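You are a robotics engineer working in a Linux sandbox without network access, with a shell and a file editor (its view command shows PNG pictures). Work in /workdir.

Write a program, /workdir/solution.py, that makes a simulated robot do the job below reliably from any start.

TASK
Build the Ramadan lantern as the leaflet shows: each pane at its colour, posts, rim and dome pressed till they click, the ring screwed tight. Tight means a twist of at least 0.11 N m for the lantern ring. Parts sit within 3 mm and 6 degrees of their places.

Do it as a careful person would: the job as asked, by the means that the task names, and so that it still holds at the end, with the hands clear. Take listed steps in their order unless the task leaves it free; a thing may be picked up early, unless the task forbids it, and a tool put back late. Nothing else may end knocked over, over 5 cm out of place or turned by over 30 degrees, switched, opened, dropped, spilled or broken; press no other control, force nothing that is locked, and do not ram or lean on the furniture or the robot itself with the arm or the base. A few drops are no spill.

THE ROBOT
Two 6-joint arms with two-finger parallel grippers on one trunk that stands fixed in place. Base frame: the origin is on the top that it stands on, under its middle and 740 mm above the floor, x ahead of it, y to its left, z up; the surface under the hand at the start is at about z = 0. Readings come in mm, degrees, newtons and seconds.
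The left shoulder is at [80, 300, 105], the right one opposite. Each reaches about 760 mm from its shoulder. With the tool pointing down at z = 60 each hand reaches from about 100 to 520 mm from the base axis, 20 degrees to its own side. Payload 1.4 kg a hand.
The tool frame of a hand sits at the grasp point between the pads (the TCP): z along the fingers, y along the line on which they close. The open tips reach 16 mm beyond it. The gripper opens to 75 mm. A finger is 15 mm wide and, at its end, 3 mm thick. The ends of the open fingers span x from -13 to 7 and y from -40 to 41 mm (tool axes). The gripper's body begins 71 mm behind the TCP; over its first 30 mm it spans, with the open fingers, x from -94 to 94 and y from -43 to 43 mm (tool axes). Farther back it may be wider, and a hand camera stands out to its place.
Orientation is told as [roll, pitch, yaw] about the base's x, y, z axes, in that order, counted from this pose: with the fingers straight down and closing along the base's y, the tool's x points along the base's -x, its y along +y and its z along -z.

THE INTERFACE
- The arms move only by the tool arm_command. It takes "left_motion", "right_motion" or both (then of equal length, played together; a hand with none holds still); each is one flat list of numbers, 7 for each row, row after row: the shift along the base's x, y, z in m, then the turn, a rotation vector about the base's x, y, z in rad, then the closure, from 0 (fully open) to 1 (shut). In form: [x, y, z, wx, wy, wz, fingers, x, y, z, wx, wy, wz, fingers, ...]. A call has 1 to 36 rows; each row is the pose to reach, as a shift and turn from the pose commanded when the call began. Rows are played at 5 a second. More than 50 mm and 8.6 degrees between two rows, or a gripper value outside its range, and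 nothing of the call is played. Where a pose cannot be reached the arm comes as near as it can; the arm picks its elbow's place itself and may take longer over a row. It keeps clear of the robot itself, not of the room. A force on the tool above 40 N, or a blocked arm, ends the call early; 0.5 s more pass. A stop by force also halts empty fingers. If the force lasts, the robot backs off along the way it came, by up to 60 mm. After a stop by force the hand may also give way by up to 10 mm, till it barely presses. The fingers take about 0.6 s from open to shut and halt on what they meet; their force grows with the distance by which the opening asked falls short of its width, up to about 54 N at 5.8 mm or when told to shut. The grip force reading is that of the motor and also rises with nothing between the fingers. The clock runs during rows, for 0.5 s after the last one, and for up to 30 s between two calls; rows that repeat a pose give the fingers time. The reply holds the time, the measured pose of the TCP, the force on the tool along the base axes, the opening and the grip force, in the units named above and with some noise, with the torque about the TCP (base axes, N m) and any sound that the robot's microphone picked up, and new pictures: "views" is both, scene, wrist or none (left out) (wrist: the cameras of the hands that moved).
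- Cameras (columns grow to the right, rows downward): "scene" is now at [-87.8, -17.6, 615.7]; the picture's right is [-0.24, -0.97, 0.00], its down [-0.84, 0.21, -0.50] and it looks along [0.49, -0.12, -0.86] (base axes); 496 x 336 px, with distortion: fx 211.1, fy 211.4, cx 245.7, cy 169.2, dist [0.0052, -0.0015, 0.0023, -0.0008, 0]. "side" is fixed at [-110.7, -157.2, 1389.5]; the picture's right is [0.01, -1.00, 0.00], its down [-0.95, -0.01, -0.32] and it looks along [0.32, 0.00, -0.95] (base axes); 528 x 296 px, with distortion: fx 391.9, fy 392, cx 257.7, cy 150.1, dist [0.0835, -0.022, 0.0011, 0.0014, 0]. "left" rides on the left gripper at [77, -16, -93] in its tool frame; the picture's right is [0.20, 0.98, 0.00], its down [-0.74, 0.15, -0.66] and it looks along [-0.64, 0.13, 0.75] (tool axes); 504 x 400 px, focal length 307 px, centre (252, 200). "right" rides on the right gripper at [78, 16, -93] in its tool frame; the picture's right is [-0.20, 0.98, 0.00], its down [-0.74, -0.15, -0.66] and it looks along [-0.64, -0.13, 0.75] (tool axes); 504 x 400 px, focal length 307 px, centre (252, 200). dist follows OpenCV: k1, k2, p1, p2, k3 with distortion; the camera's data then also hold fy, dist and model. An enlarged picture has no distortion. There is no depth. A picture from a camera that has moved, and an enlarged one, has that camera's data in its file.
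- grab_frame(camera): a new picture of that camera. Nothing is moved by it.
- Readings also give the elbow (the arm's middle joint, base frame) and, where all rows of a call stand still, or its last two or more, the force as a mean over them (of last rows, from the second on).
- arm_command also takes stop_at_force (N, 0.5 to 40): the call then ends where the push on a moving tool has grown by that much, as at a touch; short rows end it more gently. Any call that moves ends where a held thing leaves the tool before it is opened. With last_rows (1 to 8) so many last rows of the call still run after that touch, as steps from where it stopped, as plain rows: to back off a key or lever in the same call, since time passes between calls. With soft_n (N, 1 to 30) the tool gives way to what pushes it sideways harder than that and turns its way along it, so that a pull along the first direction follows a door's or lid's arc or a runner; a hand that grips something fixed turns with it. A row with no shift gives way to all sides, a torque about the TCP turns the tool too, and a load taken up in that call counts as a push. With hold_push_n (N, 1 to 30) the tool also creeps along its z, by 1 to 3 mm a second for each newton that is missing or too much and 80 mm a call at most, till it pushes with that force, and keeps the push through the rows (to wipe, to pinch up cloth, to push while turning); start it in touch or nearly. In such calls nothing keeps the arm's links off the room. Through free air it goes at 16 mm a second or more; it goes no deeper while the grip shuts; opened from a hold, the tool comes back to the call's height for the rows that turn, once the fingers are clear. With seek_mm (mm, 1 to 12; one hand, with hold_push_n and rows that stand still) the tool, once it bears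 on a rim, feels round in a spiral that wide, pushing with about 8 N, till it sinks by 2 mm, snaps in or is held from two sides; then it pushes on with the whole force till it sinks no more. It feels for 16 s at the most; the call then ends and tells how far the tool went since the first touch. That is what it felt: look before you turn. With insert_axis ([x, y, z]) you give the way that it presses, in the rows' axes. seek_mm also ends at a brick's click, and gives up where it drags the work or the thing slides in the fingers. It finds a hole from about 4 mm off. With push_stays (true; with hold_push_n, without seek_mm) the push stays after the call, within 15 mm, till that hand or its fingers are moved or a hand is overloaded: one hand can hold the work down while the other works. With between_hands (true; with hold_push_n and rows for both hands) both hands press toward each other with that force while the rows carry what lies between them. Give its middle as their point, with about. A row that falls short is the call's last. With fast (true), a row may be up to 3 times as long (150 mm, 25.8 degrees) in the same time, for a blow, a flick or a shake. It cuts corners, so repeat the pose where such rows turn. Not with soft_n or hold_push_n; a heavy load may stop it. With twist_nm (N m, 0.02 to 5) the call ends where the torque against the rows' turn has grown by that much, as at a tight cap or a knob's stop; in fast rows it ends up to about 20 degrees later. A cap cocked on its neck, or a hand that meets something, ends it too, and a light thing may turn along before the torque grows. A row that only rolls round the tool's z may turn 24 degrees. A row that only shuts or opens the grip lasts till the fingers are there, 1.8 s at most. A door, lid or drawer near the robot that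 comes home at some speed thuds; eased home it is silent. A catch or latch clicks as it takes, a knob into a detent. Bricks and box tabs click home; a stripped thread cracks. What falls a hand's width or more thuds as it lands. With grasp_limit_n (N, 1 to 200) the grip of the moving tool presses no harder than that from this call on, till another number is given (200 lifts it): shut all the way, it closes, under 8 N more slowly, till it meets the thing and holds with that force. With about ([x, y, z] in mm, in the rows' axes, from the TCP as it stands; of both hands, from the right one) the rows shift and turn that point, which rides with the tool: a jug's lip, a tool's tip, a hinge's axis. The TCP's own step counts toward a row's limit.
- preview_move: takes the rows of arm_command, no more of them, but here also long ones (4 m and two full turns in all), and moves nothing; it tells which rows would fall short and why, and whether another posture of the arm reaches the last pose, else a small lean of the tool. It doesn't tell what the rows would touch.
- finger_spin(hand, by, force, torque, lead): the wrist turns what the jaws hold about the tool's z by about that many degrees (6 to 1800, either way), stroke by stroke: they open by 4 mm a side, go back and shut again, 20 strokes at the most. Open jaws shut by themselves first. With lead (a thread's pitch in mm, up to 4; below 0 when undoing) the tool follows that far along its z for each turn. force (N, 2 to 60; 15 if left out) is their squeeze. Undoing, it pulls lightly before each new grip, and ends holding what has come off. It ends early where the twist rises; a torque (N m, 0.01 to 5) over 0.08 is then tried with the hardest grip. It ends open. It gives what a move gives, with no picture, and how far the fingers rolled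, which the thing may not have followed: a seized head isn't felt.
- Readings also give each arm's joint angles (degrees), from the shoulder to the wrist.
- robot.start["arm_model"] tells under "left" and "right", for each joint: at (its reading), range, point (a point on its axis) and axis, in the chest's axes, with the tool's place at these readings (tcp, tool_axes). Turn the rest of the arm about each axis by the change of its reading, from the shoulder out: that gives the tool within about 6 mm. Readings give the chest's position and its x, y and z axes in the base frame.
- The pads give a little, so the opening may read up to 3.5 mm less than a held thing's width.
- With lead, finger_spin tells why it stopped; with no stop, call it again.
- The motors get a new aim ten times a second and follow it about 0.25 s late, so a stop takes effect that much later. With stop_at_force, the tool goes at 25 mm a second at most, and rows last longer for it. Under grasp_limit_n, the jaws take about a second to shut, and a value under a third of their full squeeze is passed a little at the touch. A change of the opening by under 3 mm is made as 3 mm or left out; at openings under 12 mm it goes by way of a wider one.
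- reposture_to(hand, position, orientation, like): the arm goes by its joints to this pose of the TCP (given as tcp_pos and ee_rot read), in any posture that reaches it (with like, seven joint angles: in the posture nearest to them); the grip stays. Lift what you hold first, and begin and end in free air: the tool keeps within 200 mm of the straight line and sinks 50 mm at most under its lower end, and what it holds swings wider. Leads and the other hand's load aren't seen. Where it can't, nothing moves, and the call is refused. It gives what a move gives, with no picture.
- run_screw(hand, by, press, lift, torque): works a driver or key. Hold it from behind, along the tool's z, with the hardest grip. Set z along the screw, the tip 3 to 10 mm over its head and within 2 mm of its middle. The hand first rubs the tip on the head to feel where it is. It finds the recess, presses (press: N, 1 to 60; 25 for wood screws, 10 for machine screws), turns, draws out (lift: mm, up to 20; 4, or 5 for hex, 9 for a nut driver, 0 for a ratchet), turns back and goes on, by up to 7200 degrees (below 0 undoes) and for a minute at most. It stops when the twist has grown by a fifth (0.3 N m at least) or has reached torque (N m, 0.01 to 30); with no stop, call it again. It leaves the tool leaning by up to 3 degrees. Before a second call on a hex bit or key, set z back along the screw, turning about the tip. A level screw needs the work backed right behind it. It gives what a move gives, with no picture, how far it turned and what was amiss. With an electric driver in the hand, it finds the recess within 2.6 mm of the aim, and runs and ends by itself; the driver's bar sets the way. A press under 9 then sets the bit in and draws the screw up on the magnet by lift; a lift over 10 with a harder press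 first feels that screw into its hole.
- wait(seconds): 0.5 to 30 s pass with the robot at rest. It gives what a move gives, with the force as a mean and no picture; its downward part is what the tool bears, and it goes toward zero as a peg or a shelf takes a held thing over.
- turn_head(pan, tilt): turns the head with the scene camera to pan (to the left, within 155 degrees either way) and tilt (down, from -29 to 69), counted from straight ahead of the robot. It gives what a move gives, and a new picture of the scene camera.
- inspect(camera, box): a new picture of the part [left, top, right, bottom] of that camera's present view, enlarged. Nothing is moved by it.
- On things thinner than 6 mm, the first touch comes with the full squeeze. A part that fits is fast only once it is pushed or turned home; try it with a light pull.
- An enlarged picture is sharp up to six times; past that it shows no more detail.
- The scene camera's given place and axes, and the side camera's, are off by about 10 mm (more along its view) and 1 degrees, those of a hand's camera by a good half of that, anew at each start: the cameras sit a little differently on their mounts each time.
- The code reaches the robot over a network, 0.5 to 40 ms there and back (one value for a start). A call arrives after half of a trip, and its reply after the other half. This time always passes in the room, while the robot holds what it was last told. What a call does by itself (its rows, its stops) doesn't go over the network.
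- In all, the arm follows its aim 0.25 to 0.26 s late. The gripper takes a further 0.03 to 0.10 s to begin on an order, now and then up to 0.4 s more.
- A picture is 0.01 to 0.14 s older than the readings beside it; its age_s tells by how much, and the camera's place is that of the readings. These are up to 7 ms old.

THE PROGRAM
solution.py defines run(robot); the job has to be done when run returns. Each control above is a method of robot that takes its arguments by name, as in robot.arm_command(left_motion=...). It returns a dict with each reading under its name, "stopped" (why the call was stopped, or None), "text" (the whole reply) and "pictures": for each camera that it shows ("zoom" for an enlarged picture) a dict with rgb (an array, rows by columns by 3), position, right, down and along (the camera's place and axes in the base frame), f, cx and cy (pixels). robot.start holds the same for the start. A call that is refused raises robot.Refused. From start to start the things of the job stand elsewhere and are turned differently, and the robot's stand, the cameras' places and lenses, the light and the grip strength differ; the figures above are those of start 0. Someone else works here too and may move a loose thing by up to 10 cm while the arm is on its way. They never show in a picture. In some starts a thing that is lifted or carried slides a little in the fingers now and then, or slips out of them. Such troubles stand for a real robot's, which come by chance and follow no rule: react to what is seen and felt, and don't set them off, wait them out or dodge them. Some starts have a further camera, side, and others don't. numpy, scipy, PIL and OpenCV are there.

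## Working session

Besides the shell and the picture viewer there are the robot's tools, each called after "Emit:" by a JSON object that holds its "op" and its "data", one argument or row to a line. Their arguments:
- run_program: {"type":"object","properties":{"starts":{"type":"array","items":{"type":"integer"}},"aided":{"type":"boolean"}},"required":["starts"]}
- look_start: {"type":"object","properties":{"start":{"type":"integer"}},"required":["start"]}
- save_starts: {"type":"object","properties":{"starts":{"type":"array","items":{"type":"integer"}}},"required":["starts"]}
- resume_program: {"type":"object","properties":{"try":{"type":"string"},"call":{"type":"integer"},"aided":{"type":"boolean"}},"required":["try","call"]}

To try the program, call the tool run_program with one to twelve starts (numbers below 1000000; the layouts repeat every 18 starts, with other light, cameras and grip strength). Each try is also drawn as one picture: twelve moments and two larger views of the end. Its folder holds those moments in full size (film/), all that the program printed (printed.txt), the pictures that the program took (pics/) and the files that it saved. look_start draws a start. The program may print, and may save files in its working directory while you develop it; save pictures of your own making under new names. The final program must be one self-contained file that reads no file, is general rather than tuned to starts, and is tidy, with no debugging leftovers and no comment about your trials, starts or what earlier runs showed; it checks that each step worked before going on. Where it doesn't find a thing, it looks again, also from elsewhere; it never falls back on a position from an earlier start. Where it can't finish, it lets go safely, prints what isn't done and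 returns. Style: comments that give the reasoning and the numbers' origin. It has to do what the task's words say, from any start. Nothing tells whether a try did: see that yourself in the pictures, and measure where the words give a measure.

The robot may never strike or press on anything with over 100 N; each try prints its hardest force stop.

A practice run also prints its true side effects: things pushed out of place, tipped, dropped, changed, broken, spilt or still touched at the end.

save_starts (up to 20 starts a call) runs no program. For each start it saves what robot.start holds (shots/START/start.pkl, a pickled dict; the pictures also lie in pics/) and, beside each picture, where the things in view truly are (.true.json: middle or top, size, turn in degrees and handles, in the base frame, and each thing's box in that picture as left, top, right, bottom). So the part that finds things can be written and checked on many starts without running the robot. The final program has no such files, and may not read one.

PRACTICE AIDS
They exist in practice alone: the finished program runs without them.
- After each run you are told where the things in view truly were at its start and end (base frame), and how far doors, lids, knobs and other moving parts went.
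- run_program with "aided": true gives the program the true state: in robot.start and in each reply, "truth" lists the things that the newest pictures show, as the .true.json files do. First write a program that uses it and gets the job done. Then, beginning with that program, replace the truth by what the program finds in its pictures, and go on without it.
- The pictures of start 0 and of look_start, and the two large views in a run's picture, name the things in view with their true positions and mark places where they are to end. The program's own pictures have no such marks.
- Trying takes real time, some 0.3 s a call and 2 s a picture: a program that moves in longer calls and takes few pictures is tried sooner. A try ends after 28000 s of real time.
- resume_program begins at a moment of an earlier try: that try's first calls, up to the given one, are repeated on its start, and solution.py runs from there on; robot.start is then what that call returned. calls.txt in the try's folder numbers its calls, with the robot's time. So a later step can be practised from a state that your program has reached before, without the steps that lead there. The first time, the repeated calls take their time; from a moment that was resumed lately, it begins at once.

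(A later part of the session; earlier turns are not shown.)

```bash
cd /workdir; cat dev/steps.py
```

```text
# ---------------------------------------------------------------- making room, and putting things right

def free_hands(cell):
    """Take any push off, let go of what is better not lifted, and get out of tight places."""
    for arm in cell.arms.values():
        part = arm.held
        if arm.push.any() and not (part and part.clicked):
            arm.relax()
        with contextlib.suppress(Trouble):
            if part and (arm.width < 0.4 * arm.held_width or part not in cell.parts or part.clicked):
                let_go(arm, 12)
            elif clearance(arm, arm.joints)[0] < 8 or part and part.T[2, 3] < 15:
                arm.line(shifted(z=25) @ arm.T if part else approach(arm.T, 30))


def recover(cell, thing, afresh):
    """After a failed step, get the hands clear and find out where the thing is. If afresh, it does not stay in the hand."""
    free_hands(cell)
    arm = cell.hand_with(thing)
    if arm and (afresh or arm.manner is thing.across):
        set_aside(arm)
    elif arm or thing.holder is cell.base or not cell.marks:        # without marks, the survey begins afresh anyway
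        return
    if thing.T is not None:
        arm = cell.nearest_arm(thing)
        if thing.taken_from[0] in cell.racks and thing.is_over(*thing.taken_from):       # it may have dropped back
            cell.set_in(thing, *thing.taken_from)
        if thing.holder:
            if not look_over(arm, thing.holder):
                locate(cell, thing.holder)
            if look_over(arm, thing):
                return
        elif thing.is_over(cell.base, thing.seat):
            check_base(cell)
            thing.T = cell.base.T @ thing.seat
            if turn_to(arm, apply(thing.T, thing.middle), (170, 260), [thing]) and check_seat(arm, thing, 6):
                return
        elif abs(apply(thing.T, thing.points)[:, 2].min()) < 8 and look_over(arm, thing):
            return
    locate(cell, thing)


def has_gone(cell, thing):
    """Whether the head has a good sight of the thing's place, and the thing is not there."""
    found = glance(cell, 'scene', thing, shift=(6, 6, 3))
    return found.shown > 30 and found.share < 0.3 or found.good(0.6) and norm((found.T - thing.T)[:3, 3]) > 10


def check_base(cell):
    if has_gone(cell, cell.base):
        locate(cell, cell.base)


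def check_table(cell):
    """Someone else works here too: find anew whatever is no longer at its place on the table."""
    for thing in [cell.base] + cell.parts:
        if thing.holder is None and not cell.hand_with(thing) \
                and (thing.T is None or apply(thing.T, thing.points)[:, 2].min() < 8 and has_gone(cell, thing)):
            locate(cell, thing)


def persist(cell, thing, step, tries=8):
    """Do a step with a thing; after each failure, take stock and begin it again."""
    for attempt in range(tries):
        try:
            note('=====', getattr(step, '__name__', 'pull'), thing.name, attempt, DBG['time'])
            if attempt:
                recover(cell, thing, attempt == 4)
            return step(cell, thing)
        except (Trouble, ValueError) as trouble:        # the sums end in the latter where there is nothing to reckon with
            print('%s: %s' % (thing.name, trouble))
            note('TROUBLE', thing.name, trouble, where(trouble))
    raise Trouble('no success with the %s in %d tries' % (thing.name, tries))


def in_the_way(cell, site, spots, radius):
    """Whether things of this radius at these spots would stop the base on its way to the site, or crowd it there."""
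    gaps = cdist(np.atleast_2d(spots)[:, :2], np.linspace(cell.base.T[:2, 3], site[:2], 12))
    # 160 mm leave the gripper's body room beside the finished lantern.
    return (gaps.min(1) < np.minimum(cell.base.radius + radius + 10, gaps[:, 0] - 1)) | (gaps[:, -1] < 160)


def free_spots(cell, part, arm, count):
    """Spots on the table, some way apart, that have room for the part and suit this arm."""
    spots = block(np.arange(160, 420, 15), np.arange(-560, 440, 15), (0,))
    room = table_gaps(cell, spots, [part], part.radius + 70) - part.radius
    cost = np.abs(np.linalg.norm(spots - arm.shoulder, axis=1) - 250) + 0.3 * cdist(spots, part.T[None, :3, 3])[:, 0] - 2 * room
    cost[(room < 15) | in_the_way(cell, cell.site[:3, 3], spots, part.radius + 10)] = np.inf
    chosen = []
    while len(chosen) < count and np.isfinite(cost.min()):
        chosen.append(spots[np.argmin(cost)])
        cost[np.linalg.norm(spots - chosen[-1], axis=1) < 50] = np.inf
    return np.reshape(chosen, (-1, 3))


def put_down(arm, goals):
    """Set the held part on the table in one of these poses."""
    T = goals[easiest(arm, shifted(z=4) @ goals, 21)]
    arm.travel(shifted(z=25) @ T @ inv(arm.grip))
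    arm.line(shifted(z=5) @ T @ inv(arm.grip))
    arm.line(shifted(z=-4) @ T @ inv(arm.grip), step=2, touching=True)
    let_go(arm).T = T


def set_aside(arm):
    """Set the held part on a free spot of the table, as it is held."""
    spots = shifted(*free_spots(arm.cell, arm.held, arm, 6).T)
    rest = arm.held.rests[-1] if arm.manner is arm.held.across else arm.held.resting(arm.held.T)
    put_down(arm, (spots[:, None] @ rz(np.arange(0, 360, 20)) @ rest).reshape(-1, 4, 4))


def shift(cell, part, arms=None):
    """Move a part to a free spot, turned so that one of these arms can easily take it. Tells whether any grasp would do."""
    goals, (hold, rest) = [], (part.across, part.rests[-1]) if part.fallen else (part.hold, part.rests[0])
    for arm in arms or cell.arms.values():
        poses = (shifted(*free_spots(cell, part, arm, 5).T)[:, None] @ rz(np.arange(0, 360, 30)) @ rest).reshape(-1, 4, 4)
        score = ease_at(arm, poses[:, None] @ hold.poses, hold.opening, [part]).max(1)
        goals += list(poses[score > score.max(initial=-np.inf) - 4])
    if not goals:
        raise Trouble('there is no free spot for the %s' % part.name)
    goals = np.array(goals)
    arm = grab(cell, part, [part.hold] + part.spare, goals, 25)
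    if arm:
        put_down(arm, goals)
        if not see(arm, part):
            raise Trouble('the %s is not where it was set down' % part.name)
    return arm is not None


def slide(cell, thing, hold, goal, force):
    """Pinch a thing that is too big to lift, and drag it over the table to the goal.

    It takes about so many newtons, which the arm is asked for beforehand; later it is asked for what it took."""
    own = [thing] + cell.parts_in(thing)
    scores = np.array([np.minimum(ease_at(arm, thing.T @ hold.poses, hold.opening, [thing]),
                                  ease_at(arm, goal @ hold.poses, hold.opening, own)) - hold.costs for arm in cell.arms.values()])
    if np.isinf(scores.max()):
        raise Trouble('no hand can drag the %s' % thing.name)
    i, k = np.unravel_index(np.argmax(scores), scores.shape)
    arm, moment = list(cell.arms.values())[i], 0.0
    note('slide', thing.name, arm.hand, scores.max(), thing.T, goal)
    arm.other.park()
    if not look_over(arm, thing):
        raise Trouble('the %s is not where it was' % thing.name)
    take(arm, thing, hold, hold.poses[k])
    try:
        for _ in range(14):
            way, spin = (goal[:3, 3] - thing.T[:3, 3]) * (1, 1, 0), wrap(heading(goal[:, 0]) - heading(thing.T[:, 0]))
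            left, centre = max(norm(way), 2 * abs(spin)), arm.grip[:3, 3]
            note('drag', thing.T, left, force, moment, arm.width, arm.force)
            if left < 8:
                break
            share = min(1.0, 30 / left)
            there = shifted(*thing.T[:2, 3] + share * way[:2]) @ rz(heading(thing.T[:, 0]) + share * spin)
            arm.line(there @ inv(arm.grip), push=arm.torques(np.r_[force * way / left, 0, 0, moment], centre), touching=True)
            behind = (there - thing.T)[:3, 3] @ unit(way)       # the arm gives by about 8 mm for each newton here
            force, moment = np.clip(force + behind / 8, 0, 14), np.clip(arm.wrench(centre)[5], -0.7, 0.7)
        arm.relax()
    finally:
        let_go(arm, 12, hold.lead)
        cell.put(thing, level(thing.T))
    if not look_over(arm, thing):
        raise Trouble('the %s is not where it was dragged' % thing.name)


def best_pull(cell, rack, parts):
    """Where the rack lets these parts be taken most easily. It stays within 40 mm of its place, where 50 are allowed."""
    def gap(T):
        edges = np.vstack([np.linspace(*corners, 12) for corners in rack.points[::2].reshape(2, 2, 3)])
        return table_gaps(cell, apply(T, edges), [rack] + cell.parts_in(rack), 5.0).min()

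    def merit(T):
        cell.put(rack, T)
        scores = [choose_grasp(cell.arms.values(), part, [part.hold] + part.spare * (part.holder is None), None, 0).score
                  for part in parts]
        away = norm((T - rack.home)[:2, 3])
        note('pull', sixes(inv(rack.home) @ T), np.array(scores))
        return np.clip(scores, -60, 15).sum() - 0.3 * away - 500 * (away > 46) + 5 * (T is start)

    start, yaws = rack.T, (0, -12, 12) if rack is cell.racks[0] else (0,)       # a post turns in its hole, a pane does not
    goals = [rack.home @ rz(bend) @ shifted(distance) @ rz(yaw - bend)
             for distance, bend, yaw in itertools.product((24, 32, 40), range(0, 360, 30), yaws)]
    goal = max([start] + [T for T in goals if gap(T) > min(gap(start), 3)], key=merit)
    cell.put(rack, start)
    return None if goal is start else goal


def pull_rack(cell, rack, parts):
    """Pull a rack, if that helps much in taking these parts from it or from beside it."""
    if not look_over(cell.nearest_arm(rack), rack):
        raise Trouble('the %s is not where it was' % rack.name)
    rack.home = rack.T if rack.home is None else rack.home
    while cell.parts_in(rack) and (goal := best_pull(cell, rack, parts)) is not None:
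        # The handle is a pane or post near the rack's middle, taken low, so that the rack neither turns nor tips.
        handle = min(cell.parts_in(rack), key=lambda p: abs(p.seat[1, 3]))
        length, width, _ = np.ptp(handle.points, axis=0)
        poses = handle.seat @ rz([0, 180])[:, None] @ held_at((-0.2 * length, 0, 42), [35, 42, 50])
        slide(cell, rack, Hold(poses, 0.0, width + 12, width, lead=80), goal, 1.5)
        if norm((rack.T - rack.home)[:2, 3]) < 46:
            break


def make_room(cell, part):
    """No grasp fits round a part, so move its nearest neighbour."""
    def gap(thing):
        return box_gap(apply(inv(thing.T), part.T[None, :3, 3]).T, thing.points)[0]

    neighbour = min((t for t in cell.racks + cell.parts if t is not part and t.holder is None and t.T is not None), key=gap)
    if gap(neighbour) > 110:
        raise Trouble('no hand can take the %s' % part.name)
    persist(cell, neighbour, functools.partial(pull_rack, parts=[part]) if neighbour in cell.racks else shift, 2)


# ---------------------------------------------------------------- the steps of the leaflet

def choose_site(cell):
    """Where the base is to stand: near enough to the left arm for all six slots, and to the right for the top parts.

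    From 320 and 380 mm on, the arms have to lean more and more. The panes' racks are on the left, so a
    corner of the base is to point at that shoulder: then each slot takes a pane with a moderate roll of the wrist."""
    base, sites = cell.base, block(np.arange(190, 271, 10), np.arange(-30, 71, 10), (0,))
    sites = np.vstack([sites, base.T[:3, 3] * (1, 1, 0)])
    left, right, drag = cdist([cell.left.shoulder, cell.right.shoulder, sites[-1]], sites)
    loose = [part for part in cell.parts if part.holder is None]
    cost = np.maximum(left - 320, 0) / 10 + np.maximum(right - 380, 0) / 10 + 0.01 * drag \
        + np.maximum(150 - table_gaps(cell, sites, [base] + loose, 150.0), 0) / 10 + np.maximum(190 - sites[:, 0], 0) \
        + [3 * sum(in_the_way(cell, site, part.T[:3, 3], part.radius)[0] for part in loose) for site in sites]
    site, yaw = sites[np.argmin(cost)], heading(base.T[:, 0])
    return shifted(*site) @ rz(yaw + wrap(heading(site - cell.left.shoulder) - yaw, 60))


def set_base(cell, base):
    def off_site(leeway=1.0):
        off = sixes(inv(cell.site) @ base.T)
        return norm(off[:2]) > 14 * leeway or abs(wrap(off[5], 60)) > 8 * leeway

    check_table(cell)
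    cell.site = choose_site(cell)
    note('site', cell.site, base.T)
    for part in cell.parts:
        if part.holder is None and in_the_way(cell, cell.site[:3, 3], part.T[:3, 3], part.radius)[0]:
            if not persist(cell, part, shift):
                raise Trouble('the %s cannot be moved out of the way' % part.name)
    if off_site():
        # One finger goes into the candle's well, the other outside a flat of the base.
        poses = base.alike[:, None] @ held_at((0, (WELL_SIDE + BASE_SIDE) / 2, BASE_TOP - 8), [0, 8], (0, 0, TIP))
        slide(cell, base, Hold(poses, 0.0, 66, 52.5), cell.site, 6.0)
    if not off_site(1.6) and cdist(np.array(cell.marks)[:, :2], base.T[None, :2, 3]).min() > 30:
        calibrate(cell, base, 3)        # the arms' errors matter most where the lantern is built
        check_base(cell)
    if off_site(1.6):
        raise Trouble('the base is not at its site')


def fetch(cell, part, hover, turns=None):
    """Take a part for the lantern, if need be after setting it down afresh. Returns the arm and the seat, turned to suit it."""
    seats = part.place @ (part.alike if turns is None else turns)
    goals, givers = cell.base.T @ seats, None
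    for _ in range(4):
        if part.fallen:
            givers = [arm.other for arm in cell.arms.values()
                      if np.isfinite(ease_at(arm, goals[:, None] @ part.hold.poses, part.hold.opening, [part], hover)).any()]
            givers = [arm for arm in givers if arm is not part.poor_giver] or givers
            arm = grab(cell, part, [part.across], None, 0, givers)
        else:
            arm = grab(cell, part, [part.hold], goals, hover)
        if arm:
            arm = pass_on(arm, goals, hover) if arm.manner is part.across else arm
            part.seat = seats[easiest(arm, goals, hover)]
            return arm, part.seat
        if part.holder or not shift(cell, part, givers):
            make_room(cell, part)
    raise Trouble('no hand can take the %s for the lantern' % part.name)


def set_candle(cell, candle):
    arm, seat = fetch(cell, candle, 35)
    bring(arm, shifted(z=35) @ seat)
    any(lower(arm, seat, 4) for _ in pecks(arm, shifted(z=BASE_TOP - WELL_FLOOR) @ seat))
    leave(arm, 19)


def set_pane(cell, pane):
    """A pane goes in corner first, slides to the slot's end and then stands up, which needs no exact heading."""
    def slanted(along, height, slant=6.0):
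        return seat @ shifted(21 + along, 0, height) @ ry(slant) @ shifted(-21)

    arm, seat = fetch(cell, pane, 30)
    top = BASE_TOP - WELL_FLOOR
    bring(arm, shifted(z=32) @ seat)
    for _ in pecks(arm, slanted(-3, top - 0.5), (21, 0, 0), likely=0.3):
< truncated lines 293-400 >
...es, opening, [ring]) + 0.03 * np.abs(ik(arm.hand, poses)[:, 5]) > 9
    runs = [np.cumprod(np.roll(ok, -k)).sum() for k in range(len(yaws))]
    return yaws[np.argmax(runs)] + 2.5 * (max(runs) - 1), 5.0 * (max(runs) - 1)


def set_ring(cell, ring):
    """Hold the ring by its nut, bear on the stud with it and turn till the thread has caught."""
    arm, _ = fetch(cell, ring, 15, shifted(z=5) @ rz(np.arange(0, 360, 10)))
    middle, width = turning_range(arm, ring, inv(arm.grip), arm.width)
    note('range', middle, width)
    sweep = min(45, width)
    start = ring.place @ rz(middle + sweep / 2)
    entry = shifted(z=RING_ENTRY) @ start
    bring(arm, shifted(z=20) @ start)
    arm.fingers(0, gently=True)     # the thread has to be able to set the nut straight between the pads
    for _ in range(6):
        hover(arm, shifted(z=2.5) @ entry)
        arm.line(tool_for(arm, shifted(z=-3) @ entry), step=1.5, touching=True)
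        arm.line(tool_for(arm, shifted(z=-3) @ entry), step=0.5, push=downward(arm, 3), touching=True)
        measure(arm, ring)
        off = offset(arm, start)
        note('on stud', off, arm.force)
        if norm(off[:2]) < 4:       # the turning also rubs it toward the middle, where it drops over the stud
            for turned in np.linspace(0, sweep, 5)[1:]:
                height = min(off[2], offset(arm, start)[2]) - 1
                way = [tool_for(arm, shifted(z=height) @ start @ rz(-a)) for a in (turned - sweep / 8, turned)]
                arm.line(*way, step=6, push=downward(arm, 3), touching=True)
            note('turned', offset(arm, start))
        arm.relax()
        before = offset(arm, start)[2]
        if cell.all_clicked():      # the arm is so soft here that a pull of 1.5 N lifts what is loose by over 5 mm
            arm.line(shifted(z=2) @ arm.T, step=1, push=downward(arm, -1.5), touching=True)
        rise = offset(arm, start)[2] - before
        measure(arm, ring)
        off = offset(arm, start)
        note('pulled', rise, off, arm.force)
        arm.relax()
        if rise < 2.5 and norm(off[:2]) < 2.5 and off[2] < RING_ENTRY - 0.5:
            ring.seat = shifted(z=RING_ENTRY - 3) @ start @ rz(off[5])
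            return leave(arm, 30)       # wide enough to pass the loop
        arm.line(shifted(z=max(RING_ENTRY + 5 - off[2], 1)) @ arm.T, step=3)
    raise Trouble("the ring's thread does not catch")


def tighten(cell, ring):
    """Screw the ring down in quarter turns, taking its loop by the faces and by the edges in turn.

    A hard grip lets every jolt of the arm through to the dome's click, so it is kept for the last 3 mm."""
    def tool(yaw):
        return cell.base.T @ shifted(z=height) @ ring.place @ rz(yaw) @ grasp

    def sweep(first, last, **options):
        arm.line(*[tool(yaw) for yaw in np.linspace(first, last, int(abs(first - last) / 8) + 2)[1:]], rest=0, **options)

    def hand_yaw():
        return end + wrap(heading((inv(cell.base.T @ ring.place) @ arm.T @ inv(grasp))[:, 0]) - end)

    def twist():
        return arm.torque[2] + np.cross(arm.T[:3, 3] - ring.T[:3, 3], arm.force)[2] / 1000

    def creep():
        """Go on in small steps. The reading is up to 0.1 N m too high, and rises by 0.016 N m a degree once the
        ring is seated; so 5 degrees past a steady 0.15 N m, the twist is between 0.13 and 0.25 N m."""
        first, firm = hand_yaw(), 0
        for yaw in np.arange(first - 1.5, max(first - 25, end - 4), -1.5):
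            arm.line(tool(yaw), step=3, touching=True)
            firm = firm + 1 if twist() >= 0.15 else 0
            note('creep', yaw, hand_yaw(), twist(), arm.width)
            if arm.width < arm.held_width - 0.5:        # the loop is working its way out of the pads
                return firm > 0
            if firm == 2:
                arm.line(tool(yaw - 5), step=3, touching=True)
                note('final', hand_yaw(), twist(), arm.width)
                return True
        return False

    # The loop's edges belong in the middle of the pads; for its faces the pads have to lie on its near arc.
    grasp, _ = grasps = [held_at((0, 0, RING_LOOP), 60, pad) for pad in ((0, 0, 10), (-1.5, 0, 7))]
    arm = max(cell.arms.values(), key=lambda arm: turning_range(arm, ring, grasp, 60)[1])
    end = turning_range(arm, ring, grasp, 60)[0] - 50
    note('range', arm.hand, turning_range(arm, ring, grasp, 60))
    seat = inv(ring.place) @ ring.seat
    height, yaw = seat[2, 3], heading(seat[:, 0])
    arm.closure = 1 - 60 / FULL_OPENING
    arm.travel(approach(tool(end + 45), 40))
    for stroke in range(48):        # the thread has under 7 turns of 1 mm
        if stroke % 3 == 0:
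            found = measure(arm, ring, 0 if stroke else 4)
            if not found.good(0.4):
                ring.holder = None
                raise Trouble('the ring is not seen on its stud')
            seat = inv(cell.base.T @ ring.place) @ found.T
            # Each picture tells the height to 1.5 mm only, but the thread tells exactly how it changes.
            height, yaw = height + (seat[2, 3] - height) / min(2 + stroke / 3, 5), heading(seat[:, 0])
        begin = end + 8 + (yaw - end - 8) % 90
        grasp, low = grasps[round((begin - yaw) / 90) % 2], height < 3
        if stroke:
            sweep(hand_yaw(), begin, step=14)
        else:
            arm.line(approach(tool(begin), 40), tool(begin))
        arm.settle(tool(begin), (0, 0, 10), 2.5, 1)
        arm.fingers(0, gently=not low)
        note('stroke', stroke, height, yaw, begin - end, arm.width, apply(arm.T, (0, 0, 10)) - apply(tool(begin), (0, 0, 10)))
        ring.holder = None
        arm.hold(ring, inv(arm.T) @ cell.base.T @ shifted(z=height) @ ring.place @ rz(yaw))
        try:
            if not (2 < arm.width < 8 or 33 < arm.width < 39):
                raise Trouble('the fingers missed the ring')
            try:
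                sweep(begin, end, step=7 if low else 14, touching=True, twist_nm=0.12,
                      push=downward(arm, 1.5 if height > 5 else 0))
                resists = twist() >= 0.15
            except Stopped:
                resists = True
            note('   end', hand_yaw() - end, twist(), arm.force, arm.width, resists)
            ring.tight = resists and low and creep()
            if arm.push.any():
                arm.relax(1)
        finally:
            turned = begin - hand_yaw()
            height, yaw, arm.held = height - turned / 360, yaw - turned, None
            cell.set_in(ring, cell.base, shifted(z=height) @ ring.place @ rz(yaw))
            arm.fingers(60)
        if ring.tight or not cell.all_clicked():
            break
    with contextlib.suppress(Trouble):
        sweep(hand_yaw(), end + 45, step=14)
        arm.line(approach(arm.T, 40))
    if not cell.all_clicked():
        raise Trouble('a click has come undone')
    if not ring.tight:
        raise Trouble('the ring does not get tight')


# ---------------------------------------------------------------- the job

class Part(Thing):
    """A part of the lantern: its place on the base, the step that sets it there, and how it is taken.

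    The spare holds are only for moving it on the table. A part that can fall over has a hold across it for that
    case, and then its last rest is the lying one."""

    def __init__(self, name, model, turns, place, step, hold, spare=(), across=None, clicks=False, rests=(np.eye(4),)):
        super().__init__(name, model, turns=turns, rests=rests)
        self.place, self.step, self.hold, self.spare, self.across, self.clicks = place, step, hold, list(spare), across, clicks
        self.spins, self.tight = step is set_ring, False
        self.poor_giver = None      # the arm that has failed to pass it to the other one
        if step is set_pane:        # a pane is the same either way up
            self.alike = np.vstack([self.alike, shifted(z=PANE_HEIGHT) @ ry(180) @ self.alike])

    @property
    def fallen(self):
        return self.across is not None and abs(self.T[2, 2]) < 0.5


def make_parts():
    """All parts in the leaflet's order. The more upright the hand, the stiffer the arm, hence the cost of a tilt."""
    def hold(poses, tilts, *sizes):
        tilts = np.array(tilts, float)
        return Hold(poses(tilts), 0.4 * np.abs(tilts), *sizes)

    def lying(height, width, thickness, leans, yaw=0):
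        """The holds from above on a lying part, near its foot. With these leans the other hand has room at its top."""
        def across(leans, rolls):
            depths = thickness / 2 - 0.8 - 5.8 * np.abs(np.sin(np.radians(leans)))      # the fingertips are 11.6 mm wide
            poses = rz(yaw) @ shifted(depths) @ held_at((0, 0, height), 90 + leans, (1.2, 0, TIP)) @ rz(rolls)[:, None]
            return Hold(poses, 0.4 * np.abs(leans), width + 14, width, 2.0)

        return {'across': across(np.array(leans), [0]), 'spare': [across(np.arange(-24, 25, 12), [0, 180])]}

    rim_foot = BASE_TOP + POST_HEIGHT
    crown_foot = rim_foot + RIM_PLATE + KNOB_TOP
    # Close to a wall there is room for the gripper's body only if the hand leans sideways.
    leans, tilts = np.meshgrid((0, -10, 10, -15, 15, -20, 20, -25, 25), np.arange(0, 51, 10))
    candle = Hold(shifted(z=47) @ rx(leans) @ held_at((0, 0, 0), tilts), 0.3 * tilts + 0.5 * np.abs(leans), 33, 22)
    pane = hold(lambda t: held_at((0, 0, PANE_HEIGHT - 12), t), (15, 20, 25, 30, 35, 40, 50), 22, 4)
    # A post is taken by its pin. Beyond a tilt of 30 degrees the hand's camera no longer shows its foot.
    tilts = np.array([10, 15, 20, 25, 30, 35, 42, 50])
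    post = Hold(on_axis(POST_HEIGHT, tilts, 2.8), 0.4 * tilts + np.maximum(tilts - 30, 0), 9, 4.6, 2.0)
    rim = hold(lambda t: np.array([held_at((0, side * COLLAR_OUT, RIM_PLATE + 1.5), t, (7, 0, TIP)) for side in (1, -1)]),
               (10, 20, 30, 40), 16, 2.5)       # by a wall of its collar
    dome = hold(lambda t: rz([0, 20, 40])[:, None] @ on_axis(63, t), (25, 30, 35, 40, 45), 44, 23.8)       # by its knob
    crown = hold(lambda t: on_axis(2.5, t), (30, 35, 40, 45), 54, 34)
    nut = hold(lambda t: rz(90) @ held_at((0, 0, 6), 90 - t, (2.5, 0, 12.5)), (0, 5, 10, 15, 20), 36, 22.4)
    return [
        Part('candle', CANDLE, 24, shifted(z=WELL_FLOOR), set_candle, candle, rests=[np.eye(4), ry(90)],
             **lying(11, 22, 22, (0, -12, 12))),
        *[Part('pane', pane_model('glass'), 2, None, set_pane, pane, rests=[rx(-90)], **lying(15, 42, 4, (12, 18), 90))
          for _ in range(6)],
        *[Part('post', POST, 24, rz(60 * k) @ shifted(PIN_OUT, 0, BASE_TOP), set_post, post,
               clicks=True, rests=[ry(90)], **lying(32, 11, 11, (0, 12))) for k in range(6)],
        Part('rim', RIM, 6, shifted(z=rim_foot), set_rim, rim, clicks=True),
        Part('dome', dome_model(), 6, shifted(z=rim_foot + RIM_PLATE), set_dome, dome,
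             [hold(lambda t: rz([0, 30])[:, None] @ on_axis(65, t), (-10, 0, 12), 44, 23.8)], clicks=True),
        Part('crown', crown_model(True), 24, shifted(z=crown_foot), set_crown, crown,
             [hold(lambda t: on_axis(3.5, t), (-10, 0, 15), 50, 34)]),
        # The ring lies on the edges of its nut and its loop, 12 degrees past the level.
        Part('ring', ring_model(), 2, shifted(z=crown_foot + CROWN_HEIGHT), set_ring, nut,
             [hold(lambda t: shifted(z=6) @ rx(102) @ rz([90, -90])[:, None] @ held_at((0, 0, 0), t, (1, 0, 11)),
                   (-15, 0, 15, 30), 36, 22.4)], rests=[rx(-102)])]


def survey_room(cell, base):
    """Find the walls and the base, and the errors of the arms and cameras by that and by things far from it."""
    if not cell.marks:
        cell.lens['scene'] = cell.call('turn_head', pan=next(cell.pans), tilt=52)['pictures']['scene']
    views = head_views(cell)
    find_room(cell, views, cell.leaflet, 8.0)
    locate(cell, base, views)
    calibrate(cell, base, 4)
    views = head_views(cell)
    find_room(cell, views, cell.leaflet, 15.0)
    for thing in cell.racks + [part for part in cell.parts if part.step is set_dome]:
        cell.park()
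        if pick_out(cell, thing, views, thing.rests[:1]):
            calibrate(cell, thing, 2)


def survey_table(cell, base):
    """Find all the rest, and which pane belongs in which slot."""
    views = head_views(cell)
    find_room(cell, views, cell.leaflet, 2.0)
    for thing in cell.racks + sorted((p for p in cell.parts if p.holder is None), key=lambda p: -p.radius):
        locate(cell, thing, views)
    cell.park()
    marks = read_marks(cell)
    for pane, slot in zip(cell.parts_in(cell.racks[0]), match_panes(cell, cell.racks[0], marks)):
        pane.name, pane.model = marks[slot] + ' pane', pane_model(marks[slot])
        pane.place = rz(60 * slot + 30) @ shifted(SLOT_OUT, 0, WELL_FLOOR) @ rz(90)
    base.model, cell.floor = base_model(marks), 0.0


def set_part(cell, part):
    cell.fitting = part
    check_table(cell)
    if part.holder is not cell.base:
        part.step(cell, part)
    if part.step in (set_crown, set_ring) and not cell.all_clicked():
        press_again(cell)
    if part.step is set_ring and not part.tight:
        tighten(cell, part)


def furnish(cell):
    cell.parts, cell.leaflet = make_parts(), Thing('leaflet', LEAFLET)
    cell.racks = [Thing('pane rack', PANE_RACK), Thing('post rack', POST_RACK)]
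    cell.things += cell.parts + cell.racks + [cell.leaflet]
    for rack, step in zip(cell.racks, (set_pane, set_post)):
        for part, y in zip([p for p in cell.parts if p.step is step], RACK_PLACES):
            part.holder, part.seat = rack, shifted(0, y, RACK_FLOOR)


def in_order(cell):
    """The parts in the leaflet's order. Of panes and posts the far places come first, so that none hides the next one.

    The posts are taken from right to left: the one nearest the leaflet may need its rack pulled, by one of the others."""
    def nearness(place):
        return -norm(apply(cell.base.T, place[:3, 3]) - cell.left.shoulder)

    posts = cell.parts_in(cell.racks[1])
    for post, place in zip(sorted(posts, key=lambda p: p.T[1, 3]), sorted((p.place for p in posts), key=nearness)):
        post.place = place
    steps = [part.step for part in cell.parts]
    return sorted(cell.parts, key=lambda p: (steps.index(p.step), nearness(p.place)))


def build(cell):
    for arm in cell.arms.values():      # the fingertips may begin just between the tops of the panes
        with contextlib.suppress(Trouble):
            arm.line(shifted(z=20) @ arm.T @ ry(-6))
    for step in (survey_room, survey_table, set_base):
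        persist(cell, cell.base, step)
    for part in in_order(cell):
        persist(cell, part, set_part)


def clear_hands(cell):
    """Set down what is still held, and park the arms."""
    for _ in range(3):
        for arm in cell.arms.values():
            with contextlib.suppress(Trouble, ValueError):
                free_hands(cell)
                if arm.held:
                    set_aside(arm)
                arm.park()
```

```bash
cd /workdir; sed -n 290,402p dev/steps.py; cat dev/main.py; cat dev/head.py
```

```text
    bring(arm, shifted(z=32) @ seat)
    for _ in pecks(arm, slanted(-3, top - 0.5), (21, 0, 0), likely=0.3):
        way = slanted(4, top - 4.5), slanted(4, top - 4.5, 0), slanted(0, top - 11, 0)
        arm.line(*[tool_for(arm, T) for T in way], step=2, touching=True)
        note('stood', offset(arm, seat), arm.force)
        if offset(arm, seat)[2] < top - 5.5 and lower(arm, seat, 3):
            break
    leave(arm, 11)


def set_post(cell, post):
    rack = cell.racks[1]
    if len(cell.parts_in(rack)) == 6:       # beside the leaflet or a wall, a post might be had only with a badly tilted hand
        with contextlib.suppress(Trouble):
            persist(cell, rack, functools.partial(pull_rack, parts=cell.parts_in(rack)), 2)
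    arm, seat = fetch(cell, post, 15)
    bring(arm, shifted(*14 * unit(seat[:2, 3]), 15) @ seat)
    any(press(arm, seat, (12, 18)) for _ in pecks(arm, shifted(z=PIN_TOP - BASE_TOP) @ seat))
    leave(arm, 9)


def come_over(cell, part, poses, costs, opening):
    """Bring an empty hand 4 mm over the easiest of these poses at a part of the lantern. Returns the arm and the pose."""
    scores = np.array([ease_at(arm, cell.base.T @ poses, opening, [part], 15) - costs for arm in cell.arms.values()])
    if np.isinf(scores.max()):
        raise Trouble('no hand can press the %s' % part.name)
    i, *k = np.unravel_index(np.argmax(scores), scores.shape)
    arm, on_base = list(cell.arms.values())[i], poses[tuple(k)]
    arm.closure = 1 - opening / FULL_OPENING
    arm.travel(approach(cell.base.T @ on_base, 25))
    watch(arm, apply(part.T, part.middle))
    for height in (10, 4):
        measure(arm, part)
        arm.settle(shifted(z=height) @ cell.base.T @ on_base, FINGERTIPS)
    return arm, cell.base.T @ on_base


def bear_down(arm, goal, done):
    """Push straight down with the fingertips, which are at the tool pose goal, harder and harder until it is done."""
    for force in (4, 12, 19, 25, 30, 34):       # the robot gives up at 40 N, and presses up to 3 N harder than asked
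        arm.line(shifted(z=-1.5) @ arm.T, step=0.8, push=downward(arm, force, FINGERTIPS), touching=True)
        sunk = (apply(goal, FINGERTIPS) - apply(arm.T, FINGERTIPS))[2]
        note('bear', force, done(), sixes(inv(goal) @ arm.T), sunk, arm.force, arm.width)
        if done() or sunk > 6 + 0.3 * force:        # the joints' flex alone makes it seem to sink 0.3 mm a newton
            break


def press_collar(cell, rim):
    """Press on two opposite corners of the rim's collar with the open fingers, which loads all six pins alike."""
    tilts = np.array([10, 20, 30, 40])
    poses = (rim.seat @ rim.alike)[:, None] @ rz(90) @ held_at((0, 0, COLLAR_TOP), tilts, FINGERTIPS)
    arm, goal = come_over(cell, rim, poses, 0.4 * tilts, FULL_OPENING)
    arm.line(shifted(z=-3) @ goal, step=2, touching=True)
    bear_down(arm, goal, lambda: rim.clicked)
    arm.relax()
    arm.line(approach(arm.T, 35))
    return arm


def press_again(cell):
    """Press home whatever has come undone under the crown. Held by its sides, the crown passes the push to the dome."""
    crown, ring = cell.parts[-2:]
    poses = (crown.seat @ crown.alike)[:, None] @ crown.hold.poses
    # The ring's loop is wider than the crown, so it had better not lie across the fingers.
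    across = np.abs(poses[..., :3, 1] @ ring.seat[:3, 0]) if ring.holder is cell.base else 0
    arm, goal = come_over(cell, crown, poses, crown.hold.costs + 12 * across ** 4, crown.hold.opening)
    arm.settle(goal, FINGERTIPS)
    arm.fingers(0)
    try:
        if abs(arm.width - crown.hold.width) < 4:
            bear_down(arm, goal, cell.all_clicked)
            arm.relax(push=downward(arm, 2.5, FINGERTIPS))
    finally:
        arm.fingers(crown.hold.opening)
        arm.line(approach(arm.T, 35))
    if not cell.all_clicked():
        raise Trouble('a click has come undone')


def set_rim(cell, rim):
    """The rim is held at one side, so it is only laid on the pins with that grip."""
    arm, seat = fetch(cell, rim, 18)
    bring(arm, shifted(z=18) @ seat)
    for _ in pecks(arm, shifted(z=POST_PIN) @ seat):
        if press(arm, seat, (9,), apply(inv(arm.grip), (3, 0, 12))) or -3.5 < offset(arm, seat)[2] < 4.5:
            break
    let_go(arm, 12)
    confirm(arm if rim.clicked else press_collar(cell, rim), rim)


def set_dome(cell, dome):
    arm, seat = fetch(cell, dome, 20)
    bring(arm, shifted(z=20) @ seat)
    any(press(arm, seat, (12, 20, 27, 34)) for _ in pecks(arm, shifted(z=COLLAR_TOP - RIM_PLATE) @ seat))
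    leave(arm, 17)


def set_crown(cell, crown):
    arm, seat = fetch(cell, crown, 30)
    crown.model = crown_model(False)
    bring(arm, shifted(z=30) @ seat)
    any(lower(arm, seat, 2) for _ in pecks(arm, shifted(z=STUD_TOP - KNOB_TOP) @ seat))
    leave(arm, 16)


def turning_range(arm, ring, grasp, opening):
    """The middle and the width (degrees) of the widest range through which the arm can turn this grasp on the stud."""
    yaws = np.arange(0, 360, 5)
    poses = arm.cell.base.T @ shifted(z=5) @ ring.place @ rz(yaws) @ grasp
    ok = ease(arm, poses, opening, [ring]) + 0.03 * np.abs(ik(arm.hand, poses)[:, 5]) > 9
    runs = [np.cumprod(np.roll(ok, -k)).sum() for k in range(len(yaws))]
    return yaws[np.argmax(runs)] + 2.5 * (max(runs) - 1), 5.0 * (max(runs) - 1)

def run(robot):
    cell = Cell(robot)
    furnish(cell)
    try:
        build(cell)
        print('The lantern is built.')
    except Exception as trouble:
        missing = [part.name for part in cell.parts if part.holder is not cell.base]
        missing += ['the clicks'] * (not cell.all_clicked()) + ['tightening the ring'] * (not cell.parts[-1].tight)
        print('Giving up: %s. Not done: %s.' % (trouble, ', '.join(missing)))
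    finally:
        clear_hands(cell)
"""Builds the Ramadan lantern in the leaflet's order: candle, panes, posts, rim, dome, crown and ring.

The arms are soft and their readings are off by millimetres, so nothing is placed by the readings alone:
  - The robot first measures its own errors, by looking at things on the table with all three cameras.
  - Each part is found by fitting its outline to pictures, and seen once more just before it is taken.
  - Over the lantern, the held part and the lantern are fitted in the same pictures. The part is rubbed into its
    opening and pressed till the microphone hears its click; then it is let go and seen to sit in its place.
  - A step that fails is begun again, once the part has been found anew.
"""
```

```bash
cd /workdir; cat runs/052_start1013/printed.txt | cut -c1-170 | head -70; cat dev/t27.py
```

```text
first 73.54 36.80 [178 -176.]
1.5 1.3 0.14 0.12 36.80 (177.0, -176.0) 
3.0 2.9 0.11 0.12 36.80 (175.0, -176.0) 
4.5 3.9 0.14 0.12 36.80 (174.0, -176.0) 
6.0 5.5 0.16 0.12 36.80 (173.0, -176.0) 
7.5 6.9 0.17 0.14 36.80 (171.0, -176.0) 
9.0 8.5 0.20 0.13 36.80 (170.0, -176.0) 
10.5 9.9 0.17 0.15 36.80 (168.0, -176.0) 
12.0 11.4 0.22 0.11 36.80 (167.0, -176.0) 
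13.5 13.1 0.24 0.13 36.80 (165.0, -176.0) 
15.0 14.2 0.25 0.15 36.80 (164.0, -176.0) 
16.5 15.8 0.44 0.20 36.80 (163.0, -176.0) 
18.0 17.2 0.30 0.18 36.80 (162.0, -177.0) 
19.5 18.7 0.28 0.19 36.80 (160.0, -177.0) 
21.0 19.7 0.28 0.19 36.80 (159.0, -177.0) 
22.5 21.0 0.31 0.23 36.80 (158.0, -177.0) 
24.0 22.7 0.36 0.18 36.80 (158.0, -177.0) 
25.5 24.0 0.29 0.21 36.40 (158.0, -177.0) 
27.0 25.5 0.26 0.22 36.40 (157.0, -177.0) 
28.5 26.9 0.32 0.17 36.40 (157.0, -177.0) 
30.0 28.3 0.26 0.32 36.40 (157.0, -177.0) 
31.5 29.9 0.29 0.21 36.00 (157.0, -177.0) 
33.0 31.4 0.23 0.14 36.00 (157.0, -178.0) 
34.5 32.8 0.15 0.12 36.00 (157.0, -178.0) 
36.0 34.7 0.08 0.08 35.60 (157.0, -178.0) 
37.5 36.6 0.09 0.06 35.20 (157.0, -178.0) 
39.0 38.2 0.03 0.04 35.20 (157.0, -178.0) 
40.5 39.6 0.04 -0.01 34.80 (157.0, -178.0) 
42.0 41.3 0.00 -0.04 34.40 (157.0, -178.0) 
43.5 43.0 -0.10 -0.11 34.00 (157.0, -177.0) 
45.0 44.6 -0.10 -0.09 33.60 (157.0, -177.0) 
undo 42.0 42.7 -0.29 (159.0, -177.0)
undo 39.0 39.4 -0.33 (163.0, -177.0)
undo 36.0 36.7 -0.26 (166.0, -177.0)
undo 33.0 33.4 -0.22 (169.0, -177.0)
undo 30.0 30.4 -0.19 (172.0, -177.0)
undo 27.0 27.4 -0.19 (175.0, -177.0)
ring: the right arm fell short: stopped in row 4 (right hand): the held thing left the tool; the commanded pose is now the measured one
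first 73.76 36.40 [177 -177.]
1.5 0.5 0.12 0.10 36.40 (176.0, -177.0) 
3.0 1.7 0.17 0.14 36.40 (175.0, -177.0) 
4.5 2.9 0.11 0.12 36.40 (174.0, -177.0) 
6.0 5.0 0.16 0.08 36.40 (172.0, -177.0) 
7.5 5.9 0.18 0.11 36.40 (171.0, -177.0) 
9.0 7.7 0.18 0.17 36.40 (170.0, -177.0) 
10.5 8.8 0.24 0.18 36.40 (169.0, -177.0) 
12.0 10.6 0.22 0.16 36.40 (167.0, -177.0) 
13.5 12.4 0.26 0.15 36.40 (165.0, -177.0) 
15.0 13.6 0.30 0.17 36.40 (164.0, -177.0) 
16.5 15.2 0.32 0.19 36.40 (162.0, -177.0) 
18.0 16.6 0.27 0.19 36.40 (161.0, -177.0) 
19.5 17.6 0.25 0.21 36.40 (160.0, -177.0) 
21.0 19.3 0.31 0.20 36.40 (159.0, -177.0) 
22.5 20.7 0.35 0.21 36.40 (158.0, -177.0) 
24.0 22.1 0.44 0.24 36.40 (157.0, -177.0) 
25.5 23.5 0.35 0.24 36.40 (156.0, -178.0) 
27.0 24.8 0.36 0.33 36.40 (155.0, -178.0) 
28.5 26.1 0.33 0.21 36.40 (155.0, -178.0) 
30.0 27.6 0.34 0.22 36.40 (155.0, -178.0) 
31.5 29.4 0.29 0.20 36.40 (155.0, -178.0) 
33.0 31.0 0.26 0.13 36.00 (155.0, -178.0) 
34.5 32.6 0.26 0.18 36.00 (155.0, -178.0) 
36.0 34.2 0.23 0.09 36.00 (154.0, -178.0) 
37.5 35.6 0.16 0.15 35.60 (154.0, -178.0) 
39.0 37.4 0.13 0.10 35.60 (154.0, -178.0) 
40.5 39.0 0.06 0.01 35.20 (154.0, -178.0) 
42.0 40.9 0.06 0.03 35.20 (155.0, -178.0) 
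43.5 42.5 0.00 -0.01 34.80 (155.0, -178.0) 
45.0 44.1 -0.03 -0.03 34.40 (155.0, -178.0) 
undo 42.0 42.1 -0.30 (157.0, -177.0)
def main(cell):
    import glob
    load_state(cell, glob.glob('/workdir/runs/044_start1013/m0904*')[0]); DBG['draw'] = False
    ring = cell.parts[-1]
    for a in cell.arms.values(): a.take(cell.robot.start)
    def say(*a): print(*map(fmt, a))
    def truth():
        out = {}
        for name, box in (('right', [0, 0, 504, 400]),):
            r = cell.call('grab_frame', camera=name); T = r['truth']['things'] if isinstance(r['truth'], dict) else r['truth']
            out.update({t['name'].split()[-1]: t.get('yaw') for t in T})
        return out.get('ring'), out.get('dome')
    def probe(arm, tool, hand_yaw, twist, end):
        first = hand_yaw(); say('first', first - end, arm.width, truth())
        for yaw in np.arange(first - 1.5, max(first - 46, end - 14), -1.5):
            arm.line(tool(yaw), step=3, touching=True); t1 = twist(); heard = DBG['last'].get('heard')
            cell.call('wait', seconds=1.0)
            say('%.1f %.1f' % (first - yaw, first - hand_yaw()), t1, twist(), arm.width, str(truth()), heard or '')
            if heard: break
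        for yaw in np.arange(yaw + 3, yaw + 46, 3):
            arm.line(tool(yaw), step=3, touching=True); say('undo %.1f %.1f' % (first - yaw, first - hand_yaw()), twist(), str(truth()))
        ring.tight = True; return True
    DBG['probe'] = probe
    persist(cell, ring, set_part); say('clicks', cell.clicks, ring.tight)
```

```bash
cd /workdir; for d in runs/051_start*; do echo "$d: $(grep '^ *end ' $d/log.txt | awk '{printf "%s%s ", $3, ($NF=="True"?"*":"")}' | cut -c1-220)"; echo "      $(grep -E '^(creep|final)' $d/log.txt | awk '{printf "%s%s ", ($1=="final"?"F":""), ($1=="final"?$3:$4)}' | cut -c1-250)"; done; grep -m3 '^ *end ' runs/051_start1026/log.txt
```

```text
runs/051_start1012: 
      
runs/051_start1016: 
      
runs/051_start1027: 
      
runs/051_start1028: 
      
runs/051_start1030: 
      
runs/051_start1031: 
      
runs/051_start1032: 
      
runs/051_start1033: 
      
runs/051_start1034: 
      
runs/051_start1035: 
      
runs/051_start1036: 
      
runs/051_start1037: 
      grep: runs/051_start1026/log.txt: No such file or directory
```

```bash
cd /workdir; grep -m4 -E ' end |creep|final' runs/051_start1027/log.txt | cut -c1-200; cat dev/dbg.py | head -60
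```

```text
c821    end 0.03 0.04 [2.7 -2.2 0.3] 37.30 False 
c826    end 0.41 0.04 [1 -0.3 -0.2] 4.90 False 
c831    end 0.52 0.07 [0.6 -0.1 0.2] 37.50 False 
c839    end 0.26 0.05 [0.5 -0.8 0.3] 5.10 False 
# ---- dev only
import pickle, time, traceback, os, warnings; warnings.simplefilter("ignore")
np.set_printoptions(precision=2, suppress=True, linewidth=200)
DBG = dict(n=0, t0=time.time(), truth={}, time=0, calls=0, draw=True, stop=None, go_on=True)
def show(T): return np.r_[T[:3, 3], Rot.from_matrix(T[:3, :3]).as_euler('xyz', degrees=True)]
def fmt(a):
    if isinstance(a, tuple): a = np.array(a, float)
    if isinstance(a, np.ndarray): return ' '.join(str((show(a) if a.shape == (4, 4) else a).round(1 if a.size and np.abs(a).max() > 2 else 2)).split()).replace('[ ', '[').replace(' ]', ']').replace('. ', ' ')
    return '%.2f' % a if isinstance(a, float) else str(a)
def where(e): return ' < '.join('%s:%d' % (f.name, f.lineno) for f in traceback.extract_tb(e.__traceback__)[:0:-1][:7])
def drawn(v, items, blockers=()):
    im = np.clip(v.rgb[:, :, ::-1] * 1.25, 0, 255).astype(np.uint8).copy()
    for model, T, *bl in items:
        P, n, c = outline(v, model, T, bl[0] if bl else blockers)
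        if not len(P): continue
        uv = v.project(apply(T, P)); off, cl = find_edges(v, uv, n, c, 3); kk = v.f / max(60, np.median(v.depth(apply(T, P))))
        for p, o, k in zip(uv, off, cl):
            cv2.circle(im, tuple(np.round(p * 8).astype(int)), 6, (0, 255, 0) if k > 0.17 and abs(o) < max(1.2, .4 * kk) else (255, 0, 255), -1, cv2.LINE_AA, 3)
    return im
def note(*a, view=None, items=(), blockers=()):
    tag = ''
    if view is not None and DBG['draw']:
        DBG['n'] += 1; tag = '#%d@%d' % (DBG['n'], view.call)
        cv2.imwrite('v%03d.jpg' % DBG['n'], drawn(view, items, blockers), [cv2.IMWRITE_JPEG_QUALITY, 85])
    with open('log.txt', 'a') as f: print('c%d' % DBG['calls'], *map(fmt, a), tag, file=f)
_call = Cell.call
def _logged(self, control, **k):
    DBG['calls'] += 1
    t = time.time(); r = _call(self, control, **k); DBG[control] = DBG.get(control, 0) + time.time() - t; DBG['last'] = r if 'left_contact_force' in r else DBG.get('last'); DBG['time'] = r.get('time', DBG['time'])
    if r.get('truth'):
        with open('truth.txt', 'a') as f: print(DBG['calls'], [(t['name'], t.get('centre'), t.get('yaw'), t.get('size')) for t in (r['truth']['things'] if isinstance(r['truth'], dict) else r['truth'])], file=f)
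    if control == 'arm_command':
        with open('joints.txt', 'a') as f: print(DBG['calls'], *np.r_[self.left.joints, self.right.joints, self.left.width, self.right.width].round(1), file=f)
    extra = [l for l in r['text'].split('\n') if l and not l.startswith(('time', 'left_', 'right_', 'chest', 'head', 'right j', 'left j', 'stops so', 'hardest press'))]
    if control == 'arm_command' and (extra or r['stopped']) or r.get('heard'): note('  TEXT', extra)
    return r
Cell.call = _logged
_look = Cell.look
def _looked(self, *a, **k):
    v = _look(self, *a, **k); v.call = DBG['calls']; return v
Cell.look = _looked
def save_state(cell, name, kind='s'):
    plain = lambda o, keys: {k: getattr(o, k) for k in keys if hasattr(o, k)}
    ix = lambda t: cell.things.index(t) if t else None
    st = dict(calls=DBG['calls'], cell=dict(plain(cell, ('floor', 'head_error', 'marks', 'site', 'clicks') + ('sightings',) * (kind == 's')), lens={k: {**{a: b for a, b in v.items() if a != 'rgb'}, 'rgb': np.zeros(v['rgb'].shape[:2] + (0,))} for k, v in cell.lens.items()}),
              arms={h: dict(plain(a, ('errors', 'slack', 'lag', 'side', 'sag', 'free_sag', 'closure', 'grip', 'push', 'aim', 'mount', 'q', 'width', 'held_width', 'balked', 'planned')), held=ix(a.held), across=bool(a.held) and a.manner is getattr(a.held, 'across', 0)) for h, a in cell.arms.items()},
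              things=[dict(plain(t, ('name', 'T', 'slack', 'seat', 'place', 'home', 'anchor', 'clicked')), holder=ix(t.holder), colours=[q.colour for q in t.model]) for t in cell.things],
              walls=[(w.name, w.points, w.T, w.slack) for w in cell.walls])
    pickle.dump(st, open(kind + '%04d_%s.pkl' % (DBG['calls'], name.replace(' ', '_')), 'wb'))
def load_state(cell, path):
    st = pickle.load(open(path, 'rb')); DBG['calls'] = st['calls']; cell.__dict__.update(st['cell'])
    cell.walls = [Thing(n, [Piece(None, P)], T, s) for n, P, T, s in st['walls']]
    for t, d in zip(cell.things, st['things']):
        colours = d.pop('colours'); t.__dict__.update(d); t.holder = None if d['holder'] is None else cell.things[d['holder']]
        if 'anchor' not in d: t.anchor = t.T
        cell.clicks = st['cell'].get('clicks', sum(bool(d.get('clicked')) for d in st['things'][:-4]))
        if t is cell.base: t.model = base_model(colours[2::2])
        elif t.name.endswith('pane'): t.model = pane_model(colours[0])
        elif t.name == 'crown': t.model = crown_model(t.holder is None and not any(a['held'] == cell.things.index(t) for a in st['arms'].values()))
    for h, a in cell.arms.items():
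```

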